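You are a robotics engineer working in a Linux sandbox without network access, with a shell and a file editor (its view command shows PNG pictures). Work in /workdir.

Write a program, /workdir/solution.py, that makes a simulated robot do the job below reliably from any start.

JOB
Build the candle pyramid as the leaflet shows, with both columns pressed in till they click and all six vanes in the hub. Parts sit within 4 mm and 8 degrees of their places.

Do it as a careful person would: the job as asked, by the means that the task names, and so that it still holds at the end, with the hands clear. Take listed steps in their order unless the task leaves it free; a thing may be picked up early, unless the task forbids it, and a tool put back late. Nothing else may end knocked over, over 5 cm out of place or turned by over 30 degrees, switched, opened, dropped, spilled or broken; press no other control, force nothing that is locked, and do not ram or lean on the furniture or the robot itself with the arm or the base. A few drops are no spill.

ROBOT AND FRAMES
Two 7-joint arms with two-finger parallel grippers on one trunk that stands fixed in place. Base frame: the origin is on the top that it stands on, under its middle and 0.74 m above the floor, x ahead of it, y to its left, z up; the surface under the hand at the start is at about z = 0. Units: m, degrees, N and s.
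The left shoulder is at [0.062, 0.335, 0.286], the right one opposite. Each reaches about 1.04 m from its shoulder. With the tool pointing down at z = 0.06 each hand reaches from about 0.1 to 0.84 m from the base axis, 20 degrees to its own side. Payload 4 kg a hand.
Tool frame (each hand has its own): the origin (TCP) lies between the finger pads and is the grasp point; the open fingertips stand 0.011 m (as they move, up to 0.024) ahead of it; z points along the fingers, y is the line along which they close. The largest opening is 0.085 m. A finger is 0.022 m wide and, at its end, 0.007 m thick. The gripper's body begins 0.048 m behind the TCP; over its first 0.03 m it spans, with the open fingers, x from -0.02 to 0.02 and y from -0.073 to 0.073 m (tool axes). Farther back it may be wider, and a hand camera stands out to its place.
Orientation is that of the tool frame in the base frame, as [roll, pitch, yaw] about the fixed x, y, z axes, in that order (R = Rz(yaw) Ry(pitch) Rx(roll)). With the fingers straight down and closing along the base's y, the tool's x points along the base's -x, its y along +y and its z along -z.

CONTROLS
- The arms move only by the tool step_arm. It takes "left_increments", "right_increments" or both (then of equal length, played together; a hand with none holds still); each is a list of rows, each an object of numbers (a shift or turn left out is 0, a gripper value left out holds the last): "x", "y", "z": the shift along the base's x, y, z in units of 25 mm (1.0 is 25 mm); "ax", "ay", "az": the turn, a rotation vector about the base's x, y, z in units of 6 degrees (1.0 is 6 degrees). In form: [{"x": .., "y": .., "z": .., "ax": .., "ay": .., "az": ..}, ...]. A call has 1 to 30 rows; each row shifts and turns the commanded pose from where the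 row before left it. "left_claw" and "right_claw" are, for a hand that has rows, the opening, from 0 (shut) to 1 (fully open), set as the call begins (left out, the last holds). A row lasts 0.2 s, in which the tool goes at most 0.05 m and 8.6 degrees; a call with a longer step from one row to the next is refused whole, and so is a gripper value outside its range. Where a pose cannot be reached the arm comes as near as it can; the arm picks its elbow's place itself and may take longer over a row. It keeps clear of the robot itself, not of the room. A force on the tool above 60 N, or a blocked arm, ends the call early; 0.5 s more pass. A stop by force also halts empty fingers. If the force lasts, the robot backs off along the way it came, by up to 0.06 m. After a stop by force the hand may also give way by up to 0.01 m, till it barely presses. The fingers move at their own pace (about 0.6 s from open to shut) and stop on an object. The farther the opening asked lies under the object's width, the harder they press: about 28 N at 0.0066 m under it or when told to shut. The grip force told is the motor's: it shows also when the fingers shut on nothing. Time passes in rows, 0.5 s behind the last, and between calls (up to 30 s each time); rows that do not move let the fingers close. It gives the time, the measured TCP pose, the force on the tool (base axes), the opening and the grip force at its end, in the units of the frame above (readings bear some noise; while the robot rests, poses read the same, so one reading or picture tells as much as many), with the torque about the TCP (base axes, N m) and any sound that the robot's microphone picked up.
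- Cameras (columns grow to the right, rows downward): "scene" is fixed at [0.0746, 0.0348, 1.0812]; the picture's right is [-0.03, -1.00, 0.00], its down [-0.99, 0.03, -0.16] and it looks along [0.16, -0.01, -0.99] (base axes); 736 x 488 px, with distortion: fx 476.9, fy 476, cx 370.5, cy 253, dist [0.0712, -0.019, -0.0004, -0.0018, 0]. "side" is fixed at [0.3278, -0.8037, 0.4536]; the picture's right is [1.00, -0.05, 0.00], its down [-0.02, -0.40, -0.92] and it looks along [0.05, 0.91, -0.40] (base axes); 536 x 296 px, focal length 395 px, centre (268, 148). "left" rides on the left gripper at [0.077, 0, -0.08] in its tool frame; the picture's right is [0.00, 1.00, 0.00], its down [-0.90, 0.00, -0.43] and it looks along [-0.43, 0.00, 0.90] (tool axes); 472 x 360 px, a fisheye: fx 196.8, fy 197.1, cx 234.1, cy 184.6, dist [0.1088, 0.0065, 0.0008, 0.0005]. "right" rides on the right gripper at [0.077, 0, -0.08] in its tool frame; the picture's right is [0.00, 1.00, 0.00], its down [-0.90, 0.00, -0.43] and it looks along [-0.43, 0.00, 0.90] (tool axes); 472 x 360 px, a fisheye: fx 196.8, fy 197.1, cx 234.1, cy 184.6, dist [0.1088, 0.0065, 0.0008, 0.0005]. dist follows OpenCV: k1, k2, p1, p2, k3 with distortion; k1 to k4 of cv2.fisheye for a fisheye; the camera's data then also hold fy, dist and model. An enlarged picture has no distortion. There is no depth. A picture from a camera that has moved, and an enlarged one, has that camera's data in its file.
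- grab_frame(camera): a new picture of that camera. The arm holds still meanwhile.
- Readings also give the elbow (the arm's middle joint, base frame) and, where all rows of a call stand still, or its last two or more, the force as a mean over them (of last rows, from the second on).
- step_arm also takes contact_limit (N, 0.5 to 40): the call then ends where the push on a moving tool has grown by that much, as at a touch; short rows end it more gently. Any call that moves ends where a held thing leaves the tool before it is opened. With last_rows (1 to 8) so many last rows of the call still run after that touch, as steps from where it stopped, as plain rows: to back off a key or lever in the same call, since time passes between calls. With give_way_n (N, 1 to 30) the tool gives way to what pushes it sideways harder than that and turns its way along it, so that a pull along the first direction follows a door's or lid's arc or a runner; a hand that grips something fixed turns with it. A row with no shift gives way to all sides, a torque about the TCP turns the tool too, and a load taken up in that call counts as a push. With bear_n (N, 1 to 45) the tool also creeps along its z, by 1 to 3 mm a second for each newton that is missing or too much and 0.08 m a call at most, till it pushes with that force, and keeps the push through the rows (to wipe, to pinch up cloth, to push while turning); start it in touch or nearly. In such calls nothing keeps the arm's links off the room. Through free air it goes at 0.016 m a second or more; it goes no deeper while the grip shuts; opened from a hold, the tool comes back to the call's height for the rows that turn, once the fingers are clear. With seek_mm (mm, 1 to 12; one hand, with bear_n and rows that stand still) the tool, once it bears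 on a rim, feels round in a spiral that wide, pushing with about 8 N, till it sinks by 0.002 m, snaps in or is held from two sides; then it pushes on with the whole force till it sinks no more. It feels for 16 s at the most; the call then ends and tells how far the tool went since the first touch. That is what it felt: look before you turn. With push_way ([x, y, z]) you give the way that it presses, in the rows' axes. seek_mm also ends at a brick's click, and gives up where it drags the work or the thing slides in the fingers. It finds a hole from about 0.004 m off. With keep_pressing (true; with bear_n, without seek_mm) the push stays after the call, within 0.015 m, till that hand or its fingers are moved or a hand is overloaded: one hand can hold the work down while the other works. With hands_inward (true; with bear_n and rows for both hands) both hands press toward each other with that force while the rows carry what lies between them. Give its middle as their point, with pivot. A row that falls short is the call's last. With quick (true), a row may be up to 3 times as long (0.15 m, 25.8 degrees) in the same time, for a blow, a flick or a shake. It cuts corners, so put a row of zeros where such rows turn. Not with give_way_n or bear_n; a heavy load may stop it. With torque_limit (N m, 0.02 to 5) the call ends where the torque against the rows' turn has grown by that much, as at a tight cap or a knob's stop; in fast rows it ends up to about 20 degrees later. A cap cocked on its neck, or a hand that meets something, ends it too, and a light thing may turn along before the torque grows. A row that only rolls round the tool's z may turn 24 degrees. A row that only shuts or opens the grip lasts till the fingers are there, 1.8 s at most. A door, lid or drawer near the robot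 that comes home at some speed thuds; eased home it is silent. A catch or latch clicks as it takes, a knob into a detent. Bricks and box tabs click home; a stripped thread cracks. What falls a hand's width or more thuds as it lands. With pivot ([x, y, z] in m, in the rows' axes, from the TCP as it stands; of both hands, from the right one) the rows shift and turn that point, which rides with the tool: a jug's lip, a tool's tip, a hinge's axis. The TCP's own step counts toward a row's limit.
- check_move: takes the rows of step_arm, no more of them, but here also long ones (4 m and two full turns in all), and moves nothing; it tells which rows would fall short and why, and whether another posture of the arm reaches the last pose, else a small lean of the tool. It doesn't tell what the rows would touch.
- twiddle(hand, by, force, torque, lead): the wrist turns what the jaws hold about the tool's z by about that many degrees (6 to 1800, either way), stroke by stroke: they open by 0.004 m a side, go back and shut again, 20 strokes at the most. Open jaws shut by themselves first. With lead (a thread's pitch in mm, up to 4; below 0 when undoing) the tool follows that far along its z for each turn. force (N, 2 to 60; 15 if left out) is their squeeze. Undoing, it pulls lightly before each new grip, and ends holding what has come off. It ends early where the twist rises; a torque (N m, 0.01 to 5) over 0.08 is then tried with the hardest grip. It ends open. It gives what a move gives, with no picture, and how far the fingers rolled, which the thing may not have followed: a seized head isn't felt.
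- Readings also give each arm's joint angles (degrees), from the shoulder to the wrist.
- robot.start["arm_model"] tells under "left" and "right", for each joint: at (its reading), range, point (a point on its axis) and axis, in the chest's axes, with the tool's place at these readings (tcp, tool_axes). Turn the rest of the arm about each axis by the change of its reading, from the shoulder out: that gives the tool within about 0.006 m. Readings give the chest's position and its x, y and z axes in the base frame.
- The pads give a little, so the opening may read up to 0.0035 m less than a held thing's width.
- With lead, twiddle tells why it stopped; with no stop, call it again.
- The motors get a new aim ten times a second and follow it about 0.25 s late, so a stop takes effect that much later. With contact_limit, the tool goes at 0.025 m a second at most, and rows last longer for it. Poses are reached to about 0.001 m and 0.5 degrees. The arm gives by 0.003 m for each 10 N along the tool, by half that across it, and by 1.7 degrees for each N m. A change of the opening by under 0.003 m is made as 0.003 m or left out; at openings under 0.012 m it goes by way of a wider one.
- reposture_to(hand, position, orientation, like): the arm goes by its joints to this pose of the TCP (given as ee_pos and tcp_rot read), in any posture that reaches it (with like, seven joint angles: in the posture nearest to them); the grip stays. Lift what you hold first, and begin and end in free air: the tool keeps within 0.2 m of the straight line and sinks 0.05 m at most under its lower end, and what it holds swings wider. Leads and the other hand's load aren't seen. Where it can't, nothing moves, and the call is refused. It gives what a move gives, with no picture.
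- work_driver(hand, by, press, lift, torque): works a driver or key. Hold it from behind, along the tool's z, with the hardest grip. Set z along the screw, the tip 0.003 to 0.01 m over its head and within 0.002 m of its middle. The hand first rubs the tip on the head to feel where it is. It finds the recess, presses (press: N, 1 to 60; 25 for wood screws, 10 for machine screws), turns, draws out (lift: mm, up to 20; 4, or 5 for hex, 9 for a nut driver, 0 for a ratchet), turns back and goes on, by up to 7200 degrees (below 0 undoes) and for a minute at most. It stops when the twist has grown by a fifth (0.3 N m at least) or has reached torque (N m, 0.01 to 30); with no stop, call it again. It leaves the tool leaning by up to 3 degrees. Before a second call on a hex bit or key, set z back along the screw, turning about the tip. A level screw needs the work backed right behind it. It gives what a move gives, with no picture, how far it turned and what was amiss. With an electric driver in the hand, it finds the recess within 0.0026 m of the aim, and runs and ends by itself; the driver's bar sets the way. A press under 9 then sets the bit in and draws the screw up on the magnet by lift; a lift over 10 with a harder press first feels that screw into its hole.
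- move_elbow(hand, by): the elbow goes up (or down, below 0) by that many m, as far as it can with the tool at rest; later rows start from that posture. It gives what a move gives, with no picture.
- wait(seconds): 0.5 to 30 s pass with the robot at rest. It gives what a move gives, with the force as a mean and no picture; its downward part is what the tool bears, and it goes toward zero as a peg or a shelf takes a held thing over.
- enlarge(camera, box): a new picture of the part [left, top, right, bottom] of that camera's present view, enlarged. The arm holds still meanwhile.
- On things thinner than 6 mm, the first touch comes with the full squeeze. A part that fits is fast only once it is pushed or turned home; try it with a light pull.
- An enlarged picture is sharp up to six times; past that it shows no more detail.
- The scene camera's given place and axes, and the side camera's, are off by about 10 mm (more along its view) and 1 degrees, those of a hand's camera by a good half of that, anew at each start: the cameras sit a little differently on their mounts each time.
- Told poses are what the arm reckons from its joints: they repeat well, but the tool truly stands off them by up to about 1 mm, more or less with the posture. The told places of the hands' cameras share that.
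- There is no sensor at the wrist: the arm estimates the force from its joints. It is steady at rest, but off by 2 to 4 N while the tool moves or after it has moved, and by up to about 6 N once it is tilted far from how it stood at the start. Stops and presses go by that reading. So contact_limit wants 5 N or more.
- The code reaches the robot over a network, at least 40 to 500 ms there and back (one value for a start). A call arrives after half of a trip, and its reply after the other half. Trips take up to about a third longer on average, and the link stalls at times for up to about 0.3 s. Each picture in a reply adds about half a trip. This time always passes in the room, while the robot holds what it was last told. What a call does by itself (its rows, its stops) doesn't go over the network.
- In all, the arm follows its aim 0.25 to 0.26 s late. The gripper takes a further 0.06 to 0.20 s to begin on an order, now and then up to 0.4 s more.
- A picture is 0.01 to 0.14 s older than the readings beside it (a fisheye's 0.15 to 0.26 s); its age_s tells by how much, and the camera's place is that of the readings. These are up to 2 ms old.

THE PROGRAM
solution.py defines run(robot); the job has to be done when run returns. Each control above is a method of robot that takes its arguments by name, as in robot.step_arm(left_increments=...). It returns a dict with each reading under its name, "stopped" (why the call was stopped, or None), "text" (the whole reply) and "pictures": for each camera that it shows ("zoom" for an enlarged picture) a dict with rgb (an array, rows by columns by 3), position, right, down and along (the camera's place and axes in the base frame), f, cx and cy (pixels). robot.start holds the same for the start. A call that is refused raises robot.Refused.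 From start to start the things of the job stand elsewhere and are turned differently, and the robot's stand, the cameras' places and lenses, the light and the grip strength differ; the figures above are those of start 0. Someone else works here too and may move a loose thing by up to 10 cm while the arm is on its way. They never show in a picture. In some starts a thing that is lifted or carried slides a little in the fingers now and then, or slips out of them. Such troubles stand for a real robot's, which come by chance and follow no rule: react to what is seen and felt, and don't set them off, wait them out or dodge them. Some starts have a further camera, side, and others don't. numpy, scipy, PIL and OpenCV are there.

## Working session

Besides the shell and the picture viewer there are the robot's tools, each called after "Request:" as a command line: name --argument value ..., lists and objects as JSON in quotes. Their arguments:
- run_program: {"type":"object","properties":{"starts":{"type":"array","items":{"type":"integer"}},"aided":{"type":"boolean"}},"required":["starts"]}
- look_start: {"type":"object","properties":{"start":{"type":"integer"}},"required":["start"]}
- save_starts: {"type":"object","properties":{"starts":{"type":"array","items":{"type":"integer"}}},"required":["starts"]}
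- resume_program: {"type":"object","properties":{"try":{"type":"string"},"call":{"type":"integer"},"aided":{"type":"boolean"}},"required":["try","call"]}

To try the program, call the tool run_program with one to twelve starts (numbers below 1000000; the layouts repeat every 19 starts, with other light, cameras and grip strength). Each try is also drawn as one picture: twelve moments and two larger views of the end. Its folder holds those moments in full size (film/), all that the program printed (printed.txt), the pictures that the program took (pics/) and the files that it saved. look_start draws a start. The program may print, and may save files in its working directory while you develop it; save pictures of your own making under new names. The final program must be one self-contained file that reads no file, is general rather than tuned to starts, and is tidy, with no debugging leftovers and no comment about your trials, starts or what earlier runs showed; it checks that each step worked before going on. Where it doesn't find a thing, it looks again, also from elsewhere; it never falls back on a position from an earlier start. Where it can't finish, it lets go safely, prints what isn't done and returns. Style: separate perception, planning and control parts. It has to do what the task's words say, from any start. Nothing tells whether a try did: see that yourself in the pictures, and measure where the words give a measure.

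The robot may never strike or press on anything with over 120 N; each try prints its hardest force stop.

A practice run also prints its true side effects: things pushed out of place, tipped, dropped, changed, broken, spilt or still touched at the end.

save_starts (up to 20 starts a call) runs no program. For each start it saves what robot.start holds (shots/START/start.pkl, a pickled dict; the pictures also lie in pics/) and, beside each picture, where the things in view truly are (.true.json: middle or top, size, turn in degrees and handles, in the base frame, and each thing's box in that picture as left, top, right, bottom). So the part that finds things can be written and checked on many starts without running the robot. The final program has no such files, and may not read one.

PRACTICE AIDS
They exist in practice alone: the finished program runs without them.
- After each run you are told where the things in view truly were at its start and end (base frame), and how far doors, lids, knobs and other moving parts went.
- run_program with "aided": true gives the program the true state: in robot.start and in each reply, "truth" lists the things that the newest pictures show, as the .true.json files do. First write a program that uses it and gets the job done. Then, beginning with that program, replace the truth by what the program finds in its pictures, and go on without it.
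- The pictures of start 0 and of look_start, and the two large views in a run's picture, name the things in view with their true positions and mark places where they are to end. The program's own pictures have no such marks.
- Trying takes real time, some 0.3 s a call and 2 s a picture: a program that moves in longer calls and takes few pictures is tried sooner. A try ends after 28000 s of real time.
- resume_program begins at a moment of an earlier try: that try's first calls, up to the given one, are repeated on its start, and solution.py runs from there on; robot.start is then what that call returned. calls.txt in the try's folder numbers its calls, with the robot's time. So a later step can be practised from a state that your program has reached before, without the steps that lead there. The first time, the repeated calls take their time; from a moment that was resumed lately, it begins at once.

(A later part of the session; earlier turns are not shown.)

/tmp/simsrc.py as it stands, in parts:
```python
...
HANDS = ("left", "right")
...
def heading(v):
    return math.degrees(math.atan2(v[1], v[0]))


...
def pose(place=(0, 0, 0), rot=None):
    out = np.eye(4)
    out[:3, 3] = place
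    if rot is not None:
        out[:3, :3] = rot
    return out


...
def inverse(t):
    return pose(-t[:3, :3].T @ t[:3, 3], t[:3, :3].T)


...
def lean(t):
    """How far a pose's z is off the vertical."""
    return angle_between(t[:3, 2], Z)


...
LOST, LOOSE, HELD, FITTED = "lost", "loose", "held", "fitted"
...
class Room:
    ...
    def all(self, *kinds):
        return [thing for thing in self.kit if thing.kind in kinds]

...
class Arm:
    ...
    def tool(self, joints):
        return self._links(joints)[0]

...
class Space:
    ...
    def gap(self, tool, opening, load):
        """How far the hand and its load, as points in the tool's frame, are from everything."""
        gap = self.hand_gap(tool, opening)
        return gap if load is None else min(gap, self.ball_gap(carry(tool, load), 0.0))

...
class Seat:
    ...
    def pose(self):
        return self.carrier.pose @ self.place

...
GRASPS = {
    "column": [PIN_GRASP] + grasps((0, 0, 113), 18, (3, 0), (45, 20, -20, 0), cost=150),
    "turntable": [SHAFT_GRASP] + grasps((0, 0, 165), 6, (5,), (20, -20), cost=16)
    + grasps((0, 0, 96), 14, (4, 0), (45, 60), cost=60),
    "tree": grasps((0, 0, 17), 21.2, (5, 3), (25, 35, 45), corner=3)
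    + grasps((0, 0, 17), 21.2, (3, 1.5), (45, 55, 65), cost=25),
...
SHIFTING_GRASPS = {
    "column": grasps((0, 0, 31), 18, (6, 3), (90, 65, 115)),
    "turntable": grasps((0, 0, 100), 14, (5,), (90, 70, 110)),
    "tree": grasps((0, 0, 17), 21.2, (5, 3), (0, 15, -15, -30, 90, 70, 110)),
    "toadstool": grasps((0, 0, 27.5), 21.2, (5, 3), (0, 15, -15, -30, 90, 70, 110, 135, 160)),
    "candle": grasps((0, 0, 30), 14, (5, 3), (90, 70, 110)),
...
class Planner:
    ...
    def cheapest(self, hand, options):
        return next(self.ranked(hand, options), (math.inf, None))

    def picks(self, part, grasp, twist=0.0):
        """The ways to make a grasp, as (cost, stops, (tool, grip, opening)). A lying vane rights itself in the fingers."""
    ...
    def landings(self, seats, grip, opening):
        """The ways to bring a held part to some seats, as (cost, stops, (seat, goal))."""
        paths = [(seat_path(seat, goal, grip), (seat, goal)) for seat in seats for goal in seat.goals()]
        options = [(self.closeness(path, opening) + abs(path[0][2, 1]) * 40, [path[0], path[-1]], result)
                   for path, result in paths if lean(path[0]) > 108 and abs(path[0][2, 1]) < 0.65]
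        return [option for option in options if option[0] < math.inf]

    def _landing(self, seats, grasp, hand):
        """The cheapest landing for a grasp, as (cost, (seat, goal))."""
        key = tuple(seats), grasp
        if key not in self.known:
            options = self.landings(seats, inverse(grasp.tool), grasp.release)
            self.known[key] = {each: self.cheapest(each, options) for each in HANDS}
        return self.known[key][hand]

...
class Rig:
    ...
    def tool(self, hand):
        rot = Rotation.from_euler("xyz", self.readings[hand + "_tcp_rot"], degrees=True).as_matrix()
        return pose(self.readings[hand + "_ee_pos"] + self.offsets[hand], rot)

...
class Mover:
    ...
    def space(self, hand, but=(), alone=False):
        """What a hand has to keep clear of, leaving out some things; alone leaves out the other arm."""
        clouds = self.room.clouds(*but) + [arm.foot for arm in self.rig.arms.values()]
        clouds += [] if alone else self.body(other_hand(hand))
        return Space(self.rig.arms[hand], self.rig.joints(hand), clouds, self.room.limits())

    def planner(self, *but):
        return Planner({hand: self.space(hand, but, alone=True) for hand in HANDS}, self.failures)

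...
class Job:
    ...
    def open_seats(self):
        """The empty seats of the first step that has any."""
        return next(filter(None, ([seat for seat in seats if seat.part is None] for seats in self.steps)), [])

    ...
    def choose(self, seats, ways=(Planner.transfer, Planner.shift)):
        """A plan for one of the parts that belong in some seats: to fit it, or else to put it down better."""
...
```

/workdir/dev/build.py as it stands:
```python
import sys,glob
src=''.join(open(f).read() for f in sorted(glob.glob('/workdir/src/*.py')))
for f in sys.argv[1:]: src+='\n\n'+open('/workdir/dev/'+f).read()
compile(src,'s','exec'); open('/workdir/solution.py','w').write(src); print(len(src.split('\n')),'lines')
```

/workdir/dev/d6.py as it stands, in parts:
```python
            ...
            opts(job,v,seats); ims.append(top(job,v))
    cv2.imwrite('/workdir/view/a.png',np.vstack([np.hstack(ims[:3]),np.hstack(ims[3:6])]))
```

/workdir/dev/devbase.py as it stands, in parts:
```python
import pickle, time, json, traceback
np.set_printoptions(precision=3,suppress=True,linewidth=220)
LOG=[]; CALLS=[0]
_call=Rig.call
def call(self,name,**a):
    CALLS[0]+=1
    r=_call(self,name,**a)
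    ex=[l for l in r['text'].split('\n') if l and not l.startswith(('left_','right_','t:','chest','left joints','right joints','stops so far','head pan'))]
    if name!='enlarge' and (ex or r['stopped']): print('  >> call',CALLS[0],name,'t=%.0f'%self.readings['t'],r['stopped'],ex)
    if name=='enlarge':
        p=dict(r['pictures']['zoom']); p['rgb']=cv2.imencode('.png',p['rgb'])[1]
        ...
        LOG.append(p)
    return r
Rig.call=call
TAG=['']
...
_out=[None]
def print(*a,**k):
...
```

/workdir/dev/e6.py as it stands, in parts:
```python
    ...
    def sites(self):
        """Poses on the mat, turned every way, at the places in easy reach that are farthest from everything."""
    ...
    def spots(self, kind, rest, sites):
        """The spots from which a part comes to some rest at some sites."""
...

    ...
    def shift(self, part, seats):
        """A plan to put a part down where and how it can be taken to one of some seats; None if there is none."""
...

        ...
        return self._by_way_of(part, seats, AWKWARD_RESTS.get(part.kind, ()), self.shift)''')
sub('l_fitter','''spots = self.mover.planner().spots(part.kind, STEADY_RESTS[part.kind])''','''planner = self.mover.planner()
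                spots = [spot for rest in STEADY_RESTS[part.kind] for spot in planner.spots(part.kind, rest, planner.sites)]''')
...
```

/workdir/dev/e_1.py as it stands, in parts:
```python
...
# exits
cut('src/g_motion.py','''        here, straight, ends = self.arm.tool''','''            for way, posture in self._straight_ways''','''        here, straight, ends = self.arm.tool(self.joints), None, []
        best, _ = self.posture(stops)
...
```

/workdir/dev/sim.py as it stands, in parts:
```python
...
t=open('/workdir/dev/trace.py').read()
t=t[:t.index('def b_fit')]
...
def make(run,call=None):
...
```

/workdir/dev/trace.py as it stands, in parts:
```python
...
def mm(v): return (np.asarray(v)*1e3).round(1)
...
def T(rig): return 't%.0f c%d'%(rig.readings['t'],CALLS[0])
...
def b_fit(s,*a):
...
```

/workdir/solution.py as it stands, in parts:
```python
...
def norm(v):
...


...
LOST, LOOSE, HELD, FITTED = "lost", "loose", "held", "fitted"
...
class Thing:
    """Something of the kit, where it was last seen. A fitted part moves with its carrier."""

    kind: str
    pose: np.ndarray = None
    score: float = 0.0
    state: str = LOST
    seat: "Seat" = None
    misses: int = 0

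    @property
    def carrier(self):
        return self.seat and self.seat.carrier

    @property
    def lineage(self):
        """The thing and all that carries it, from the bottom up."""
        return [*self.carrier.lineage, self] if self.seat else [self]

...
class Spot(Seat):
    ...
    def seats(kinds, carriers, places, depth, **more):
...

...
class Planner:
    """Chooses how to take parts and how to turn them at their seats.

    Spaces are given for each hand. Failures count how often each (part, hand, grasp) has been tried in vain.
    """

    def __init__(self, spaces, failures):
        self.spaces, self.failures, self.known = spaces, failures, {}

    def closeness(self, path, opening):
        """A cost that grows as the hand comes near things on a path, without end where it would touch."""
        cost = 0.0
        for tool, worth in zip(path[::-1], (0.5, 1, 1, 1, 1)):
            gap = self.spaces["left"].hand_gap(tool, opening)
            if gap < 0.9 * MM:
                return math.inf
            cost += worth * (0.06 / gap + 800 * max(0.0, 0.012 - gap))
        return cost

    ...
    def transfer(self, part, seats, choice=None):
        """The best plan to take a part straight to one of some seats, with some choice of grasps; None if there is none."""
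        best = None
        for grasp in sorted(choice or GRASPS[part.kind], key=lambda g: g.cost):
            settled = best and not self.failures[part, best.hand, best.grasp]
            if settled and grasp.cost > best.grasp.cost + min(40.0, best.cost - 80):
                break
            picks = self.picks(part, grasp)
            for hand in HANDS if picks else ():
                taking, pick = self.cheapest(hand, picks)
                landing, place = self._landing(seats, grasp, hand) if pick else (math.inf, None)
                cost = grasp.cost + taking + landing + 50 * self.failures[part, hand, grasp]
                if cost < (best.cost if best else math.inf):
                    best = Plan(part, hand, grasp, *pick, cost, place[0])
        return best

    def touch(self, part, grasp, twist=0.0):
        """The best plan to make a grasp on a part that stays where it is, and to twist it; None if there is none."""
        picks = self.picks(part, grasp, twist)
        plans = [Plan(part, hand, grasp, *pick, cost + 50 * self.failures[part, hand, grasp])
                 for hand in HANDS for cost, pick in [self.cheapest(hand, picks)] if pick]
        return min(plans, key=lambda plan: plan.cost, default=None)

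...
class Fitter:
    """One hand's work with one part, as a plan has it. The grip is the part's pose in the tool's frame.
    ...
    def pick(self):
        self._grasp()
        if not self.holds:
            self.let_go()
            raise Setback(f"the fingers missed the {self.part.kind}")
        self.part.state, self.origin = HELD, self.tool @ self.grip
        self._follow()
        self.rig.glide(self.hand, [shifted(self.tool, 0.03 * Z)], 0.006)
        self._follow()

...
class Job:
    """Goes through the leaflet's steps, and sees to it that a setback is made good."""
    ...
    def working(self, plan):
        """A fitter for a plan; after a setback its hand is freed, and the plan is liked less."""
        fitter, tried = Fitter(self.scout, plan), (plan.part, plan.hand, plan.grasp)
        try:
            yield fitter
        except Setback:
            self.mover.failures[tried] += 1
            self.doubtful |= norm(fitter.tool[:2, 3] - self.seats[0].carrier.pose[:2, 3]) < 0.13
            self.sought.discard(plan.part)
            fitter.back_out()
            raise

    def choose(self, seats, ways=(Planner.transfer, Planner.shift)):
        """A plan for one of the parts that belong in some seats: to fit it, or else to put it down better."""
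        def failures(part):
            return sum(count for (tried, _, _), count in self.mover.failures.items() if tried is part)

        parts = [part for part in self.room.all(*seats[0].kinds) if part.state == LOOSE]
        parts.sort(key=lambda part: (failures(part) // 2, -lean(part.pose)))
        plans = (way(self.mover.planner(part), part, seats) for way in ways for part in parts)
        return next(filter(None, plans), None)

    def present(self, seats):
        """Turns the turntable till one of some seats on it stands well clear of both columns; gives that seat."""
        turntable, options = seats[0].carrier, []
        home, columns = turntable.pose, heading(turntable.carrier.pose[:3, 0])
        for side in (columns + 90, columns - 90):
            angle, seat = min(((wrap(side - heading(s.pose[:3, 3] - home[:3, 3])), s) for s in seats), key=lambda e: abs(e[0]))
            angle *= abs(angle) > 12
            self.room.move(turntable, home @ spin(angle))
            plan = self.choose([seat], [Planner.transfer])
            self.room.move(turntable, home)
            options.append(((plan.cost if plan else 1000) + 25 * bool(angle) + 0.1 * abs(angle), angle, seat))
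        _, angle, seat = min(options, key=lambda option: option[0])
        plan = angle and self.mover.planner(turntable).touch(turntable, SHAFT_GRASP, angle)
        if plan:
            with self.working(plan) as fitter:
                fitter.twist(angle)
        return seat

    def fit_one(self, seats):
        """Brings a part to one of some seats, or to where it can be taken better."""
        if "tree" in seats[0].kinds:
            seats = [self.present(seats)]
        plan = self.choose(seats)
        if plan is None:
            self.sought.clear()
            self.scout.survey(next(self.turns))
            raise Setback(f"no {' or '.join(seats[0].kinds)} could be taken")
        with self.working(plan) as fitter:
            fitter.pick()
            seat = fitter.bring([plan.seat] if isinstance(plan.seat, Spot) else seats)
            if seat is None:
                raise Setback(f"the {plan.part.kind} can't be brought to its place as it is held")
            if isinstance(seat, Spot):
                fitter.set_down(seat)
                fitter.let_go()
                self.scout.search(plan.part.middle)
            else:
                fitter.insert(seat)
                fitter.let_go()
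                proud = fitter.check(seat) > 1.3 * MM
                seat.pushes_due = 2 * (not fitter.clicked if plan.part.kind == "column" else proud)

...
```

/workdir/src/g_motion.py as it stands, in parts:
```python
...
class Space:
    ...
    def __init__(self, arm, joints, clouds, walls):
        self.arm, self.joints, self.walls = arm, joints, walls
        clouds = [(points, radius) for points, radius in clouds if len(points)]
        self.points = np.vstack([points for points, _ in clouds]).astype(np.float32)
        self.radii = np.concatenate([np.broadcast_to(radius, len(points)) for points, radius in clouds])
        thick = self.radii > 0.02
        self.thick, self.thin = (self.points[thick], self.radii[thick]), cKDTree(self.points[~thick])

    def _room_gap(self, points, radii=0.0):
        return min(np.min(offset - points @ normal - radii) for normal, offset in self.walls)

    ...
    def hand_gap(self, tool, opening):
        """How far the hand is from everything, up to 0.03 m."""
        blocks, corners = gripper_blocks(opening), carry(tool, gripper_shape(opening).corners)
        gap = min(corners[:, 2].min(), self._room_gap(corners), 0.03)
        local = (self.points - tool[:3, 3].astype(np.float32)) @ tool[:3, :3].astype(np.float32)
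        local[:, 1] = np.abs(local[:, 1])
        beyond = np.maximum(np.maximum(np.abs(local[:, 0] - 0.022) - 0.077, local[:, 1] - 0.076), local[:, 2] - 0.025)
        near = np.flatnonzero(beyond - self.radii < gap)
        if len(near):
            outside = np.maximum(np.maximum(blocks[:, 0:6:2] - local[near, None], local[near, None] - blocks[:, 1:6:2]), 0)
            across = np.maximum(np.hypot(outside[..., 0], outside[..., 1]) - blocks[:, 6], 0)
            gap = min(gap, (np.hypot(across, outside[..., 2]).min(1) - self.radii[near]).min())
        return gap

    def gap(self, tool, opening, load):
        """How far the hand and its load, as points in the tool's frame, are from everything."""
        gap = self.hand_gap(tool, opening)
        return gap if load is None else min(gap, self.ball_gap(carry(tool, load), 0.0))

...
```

```bash
cd /workdir/dev && cat > ed.py <<'E'
def path(f): return '/workdir/'+(f if '/' in f else f'src/{f}.py')
def sub(f,a,b):
    f=path(f); s=open(f).read(); assert s.count(a)==1,(f,s.count(a),a); open(f,'w').write(s.replace(a,b))
def cut(f,a,b,new):
    """replace from the start of a up to (not including) b"""
    f=path(f); s=open(f).read(); i=s.index(a); j=s.index(b,i) if b else len(s); open(f,'w').write(s[:i]+new+s[j:])
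E
cp -r ../src /tmp/src_017; python3 e6.py; cat > d9.py <<'E'
from d6 import *
for r,c in ((19,128),(20,800),(22,1041),(23,772),(24,844),(25,307)):
    job=make(f'017_start{r}',c); seats=job.open_seats(); t=time.process_time(); p=job.choose(seats)
    if not p: print(r,None,'%.0f s'%(time.process_time()-t)); continue
    W=p.part.pose@p.tool; e=lambda T:Rotation.from_matrix(T[:3,:3]).as_euler('xyz',degrees=True).round()
    print(r,p.part.kind,p.hand,type(p.seat).__name__,'%.0f/%.0f'%(p.grasp.cost,p.cost),'open',mm(p.opening),'tilt %.0f'%(180-lean(W)),'to',mm(p.seat.pose[:3,3]),e(p.seat.pose),'%.0f s'%(time.process_time()-t))
E
python3 d9.py
```

```text
19 column right Spot 0/158 open 20.8 tilt 15 to [111.7 -68.3  10.2] [-45.  90.   0.] 3 s
20 vane right Spot 10/287 open 27.8 tilt 23 to [ 161.5 -182.3   12. ] [-50.   3.  90.] 23 s
22 vane right Spot 30/345 open 20.7 tilt 34 to [ 181.5 -162.3   12. ] [-50.   3.  90.] 23 s
23 vane right Seat 18/214 open 27.8 tilt 4 to [338.8  -9.9 200.4] [  1.  -1. -25.] 1 s
24 None 62 s
25 tree right Spot 79/243 open 38.1 tilt 19 to [ 141.4 -498.6   14.3] [-180.   81. -135.] 7 s<sys>:0: UserWarning: Gimbal lock detected. Setting third angle to zero since it is not possible to uniquely determine all angles.
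```

```bash
cd /workdir/dev && cat > d10.py <<'E'
from d6 import *
import cProfile,pstats
job=make('017_start24',844); seats=job.open_seats(); v=[t for t in job.room.all('vane') if t.state==LOOSE][0]
P=job.mover.planner(v); pr=cProfile.Profile(); pr.enable(); print(P.shift(v,seats)); pr.disable(); pstats.Stats(pr).sort_stats('cumtime').print_stats(14)
print([mm(s[:3,3]) for s in P.sites[::8]]); spots=P.known['vane',(-34,9)]; print([(mm(s.pose[:2,3]),round(heading(s.pose[:3,0]))) for s in spots[::4]])
for i,g in enumerate(GRASPS['vane']+SHIFTING_GRASPS['vane']):
    pk=P.picks(v,g)
    if pk: print(i,len(pk),['%.0f'%P.cheapest(h,pk)[0] for h in HANDS],len(P.landings(spots,inverse(g.tool),g.release)),['%.0f'%P._landing(spots,g,h)[0] for h in HANDS])
E
python3 d10.py | cut -c1-260 | grep -v '^$'
```

```text
None
         9623797 function calls (9591029 primitive calls) in 27.480 seconds
   Ordered by: cumulative time
   List reduced from 219 to 14 due to restriction <14>
   ncalls  tottime  percall  cumtime  percall filename:lineno(function)
        1    0.000    0.000   27.481   27.481 /tmp/simsrc.py:1823(shift)
        1    0.001    0.001   27.481   27.481 /tmp/simsrc.py:1811(_by_way_of)
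       33    0.018    0.001   27.455    0.832 /tmp/simsrc.py:1770(transfer)
      648    0.118    0.000   19.256    0.030 /tmp/simsrc.py:1734(picks)
     6110    0.158    0.000   18.419    0.003 /tmp/simsrc.py:1716(closeness)
    18149   16.416    0.001   18.259    0.001 /tmp/simsrc.py:1301(hand_gap)
     1120    0.006    0.000    7.821    0.007 /tmp/simsrc.py:1731(cheapest)
     1779    0.003    0.000    7.812    0.004 /tmp/simsrc.py:1729(<genexpr>)
     1120    0.001    0.000    7.811    0.007 {built-in method builtins.next}
     1779    0.015    0.000    7.809    0.004 /tmp/simsrc.py:1173(cheapest_first)
     6793    0.010    0.000    7.774    0.001 /tmp/simsrc.py:1728(<lambda>)
     6793    0.280    0.000    7.764    0.001 /tmp/simsrc.py:1320(posture)
111863/79095    0.055    0.000    4.296    0.000 {built-in method builtins.min}
    24576    0.017    0.000    3.987    0.000 /tmp/simsrc.py:1337(<genexpr>)
[array([180., -60.,   1.]), array([ 160., -200.,    1.]), array([ 160., -480.,    1.]), array([460., 280.,   1.])]
[(array([ 118. , -201.2]), 0), (array([149.4, -31.2]), -45), (array([418. , 278.8]), 0), (array([138. , -61.2]), 0), (array([431.2, 249.4]), 45), (array([488.8, 310.6]), -135), (array([461.2, 238. ]), 90), (array([502. , 281.2]), 180), (array([ 181.2, -102. ])
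38 2 ['inf', 'inf'] 5 ['144', '127']
39 2 ['inf', 'inf'] 0 ['inf', 'inf']
43 4 ['inf', 'inf'] 5 ['102', '85']
44 2 ['inf', 'inf'] 3 ['142', '147']
45 1 ['inf', 'inf'] 0 ['inf', 'inf']
48 2 ['inf', 'inf'] 6 ['145', '145']
50 2 ['inf', 'inf'] 0 ['inf', 'inf']
53 4 ['inf', 'inf'] 6 ['104', '103']
54 1 ['inf', 'inf'] 0 ['inf', 'inf']
55 2 ['inf', 'inf'] 4 ['155', '159']
57 1 ['185', 'inf'] 0 ['inf', 'inf']
```

```bash
cd /workdir/dev && cat > e7.py <<'E'
from ed import *
f='g_motion'
sub(f,'''cKDTree(self.points[~thick])
''','''cKDTree(self.points[~thick])
        cell_of = np.where(thick, -1 - np.arange(len(thick)), np.floor(self.points / 0.03 + 50) @ [1, 1e3, 1e6])
        _, self.samples, self.sample_of = np.unique(cell_of, return_index=True, return_inverse=True)
''')
cut(f,'        local = (self.points - tool','\n    def gap(','''        near = np.flatnonzero((self._round_hand(tool, self.samples)[1] < gap + 0.055)[self.sample_of])
        local, beyond = self._round_hand(tool, near)
        local, radii = local[beyond < gap, None], self.radii[near[beyond < gap]]
        outside = np.maximum(np.maximum(blocks[:, 0:6:2] - local, local - blocks[:, 1:6:2]), 0)
        across = np.maximum(np.hypot(outside[..., 0], outside[..., 1]) - blocks[:, 6], 0)
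        return (np.hypot(across, outside[..., 2]).min(1) - radii).min(initial=gap)

    def _round_hand(self, tool, index):
        """Some of the points in the tool's frame, folded onto one finger's side, and how far they are off a box round the hand."""
        x, y, z = ((self.points[index] - tool[:3, 3]) @ tool[:3, :3]).T
        beyond = np.maximum(np.maximum(np.abs(x - 0.022) - 0.077, np.abs(y) - 0.076), z - 0.025)
        return np.column_stack([x, np.abs(y), z]), beyond - self.radii[index]
''')
E
python3 e7.py; python3 d10.py | cut -c1-160 | grep -v '^$' | head -16; python3 - <<'E'
from d6 import *
job=make('017_start24',844); t=time.time(); sp=job.mover.space('left'); print(time.time()-t,len(sp.points),len(sp.samples),len(sp.thick[0]))
E
```

```text
None
         10110728 function calls (10077960 primitive calls) in 20.890 seconds
   Ordered by: cumulative time
   List reduced from 222 to 14 due to restriction <14>
   ncalls  tottime  percall  cumtime  percall filename:lineno(function)
        1    0.000    0.000   20.890   20.890 /tmp/simsrc.py:1828(shift)
        1    0.001    0.001   20.890   20.890 /tmp/simsrc.py:1816(_by_way_of)
       33    0.019    0.001   20.865    0.632 /tmp/simsrc.py:1775(transfer)
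      648    0.105    0.000   12.677    0.020 /tmp/simsrc.py:1739(picks)
     6110    0.131    0.000   11.904    0.002 /tmp/simsrc.py:1721(closeness)
    18149    6.338    0.000   11.769    0.001 /tmp/simsrc.py:1303(hand_gap)
     1120    0.006    0.000    7.858    0.007 /tmp/simsrc.py:1736(cheapest)
     1779    0.003    0.000    7.848    0.004 /tmp/simsrc.py:1734(<genexpr>)
     1120    0.001    0.000    7.848    0.007 {built-in method builtins.next}
     1779    0.014    0.000    7.846    0.004 /tmp/simsrc.py:1173(cheapest_first)
     6793    0.010    0.000    7.811    0.001 /tmp/simsrc.py:1733(<lambda>)
0.21230721473693848 85312 1356 37
```

```bash
cd /workdir/dev && cp /tmp/src_017/g_motion.py ../src/g_motion.py && cat > e8.py <<'E'
from ed import *
sub('e_room','''    misses: int = 0
''','''    misses: int = 0
    unreached: int = 0
''')
sub('e_room','''"""Something of the kit, where it was last seen. A fitted part moves with its carrier."""''','''"""Something of the kit, where it was last seen. A fitted part moves with its carrier.

    Misses count the close looks that didn't bear it out, unreached the tries that didn't get it into the fingers.
    """''')
f='h_grasp'
sub(f,'''Spaces are given for each hand. Failures count how often each (part, hand, grasp) has been tried in vain.''','''Spaces are given for each hand. Failures count the vain tries for each part, (part, hand) and (part, hand, grasp).''')
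sub(f,'''    def closeness(self''','''    def _distrust(self, part, hand, grasp):
        return 25 * self.failures[part, hand] + 30 * self.failures[part, hand, grasp]

    def closeness(self''')
sub(f,'not self.failures[part, best.hand, best.grasp]','not self.failures[part, best.hand]')
sub(f,'landing + 50 * self.failures[part, hand, grasp]','landing + self._distrust(part, hand, grasp)')
sub(f,'cost + 50 * self.failures[part, hand, grasp])','cost + self._distrust(part, hand, grasp))')
f='m_job'
cut(f,'        fitter, tried = ','            self.doubtful |=','''        fitter, part = Fitter(self.scout, plan), plan.part
        tried = [part, (part, plan.hand), (part, plan.hand, plan.grasp)]
        try:
            yield fitter
        except Setback:
            self.mover.failures.update(tried)
            part.unreached += fitter.origin is None
''')
sub(f,'self.sought.discard(plan.part)','self.sought.discard(part)')
cut(f,'        """A plan for one of the parts that belong','\n    def present','''        """A plan for one of the parts that belong in some seats: to fit it, or else to put it down better.

        Lying parts need more room and go first, and before all the vanes that the wheel is going to overhang.
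        """
        def distance(part):
            return norm(part.pose[:2, 3] - seats[0].carrier.pose[:2, 3])

        parts = [part for part in self.room.all(*seats[0].kinds) if part.state == LOOSE]
        parts.sort(key=lambda part: (self.mover.failures[part] // 2, lean(part.pose) < 20, distance(part)))
        urgent = [part for part in parts if part.kind == "vane" and distance(part) < 0.24 and self.mover.failures[part] < 2]
        planner = functools.cache(self.mover.planner)
        plans = (way(planner(part), part, seats) for group in (urgent, parts) for way in ways for part in group
                 if way is not Planner.transfer or part.unreached < 3)
        return next(filter(None, plans), None)
''')
sub(f,'''            self.sought.clear()
''','''            self.sought.clear()
            for part in self.room.kit:
                part.unreached = 0
''')
sub('l_fitter','''        self.part.state, self.origin = HELD, self.tool @ self.grip
''','''        self.part.state, self.part.unreached, self.origin = HELD, 0, self.tool @ self.grip
''')
E
python3 e8.py; cat > sv.py <<'E'
def _adv(s): b_fit(s); return True
Job.advance=_adv; Job.finish=lambda s:None
E
cd /workdir; python3 dev/build.py devbase.py trace.py sv.py; tail -5 solution.py
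```

```text
2841 lines
    flush(); print('END real %.0f cpu %.0f calls %d'%(time.time()-t0,time.process_time(),CALLS[0]))


def _adv(s): b_fit(s); return True
Job.advance=_adv; Job.finish=lambda s:None
```

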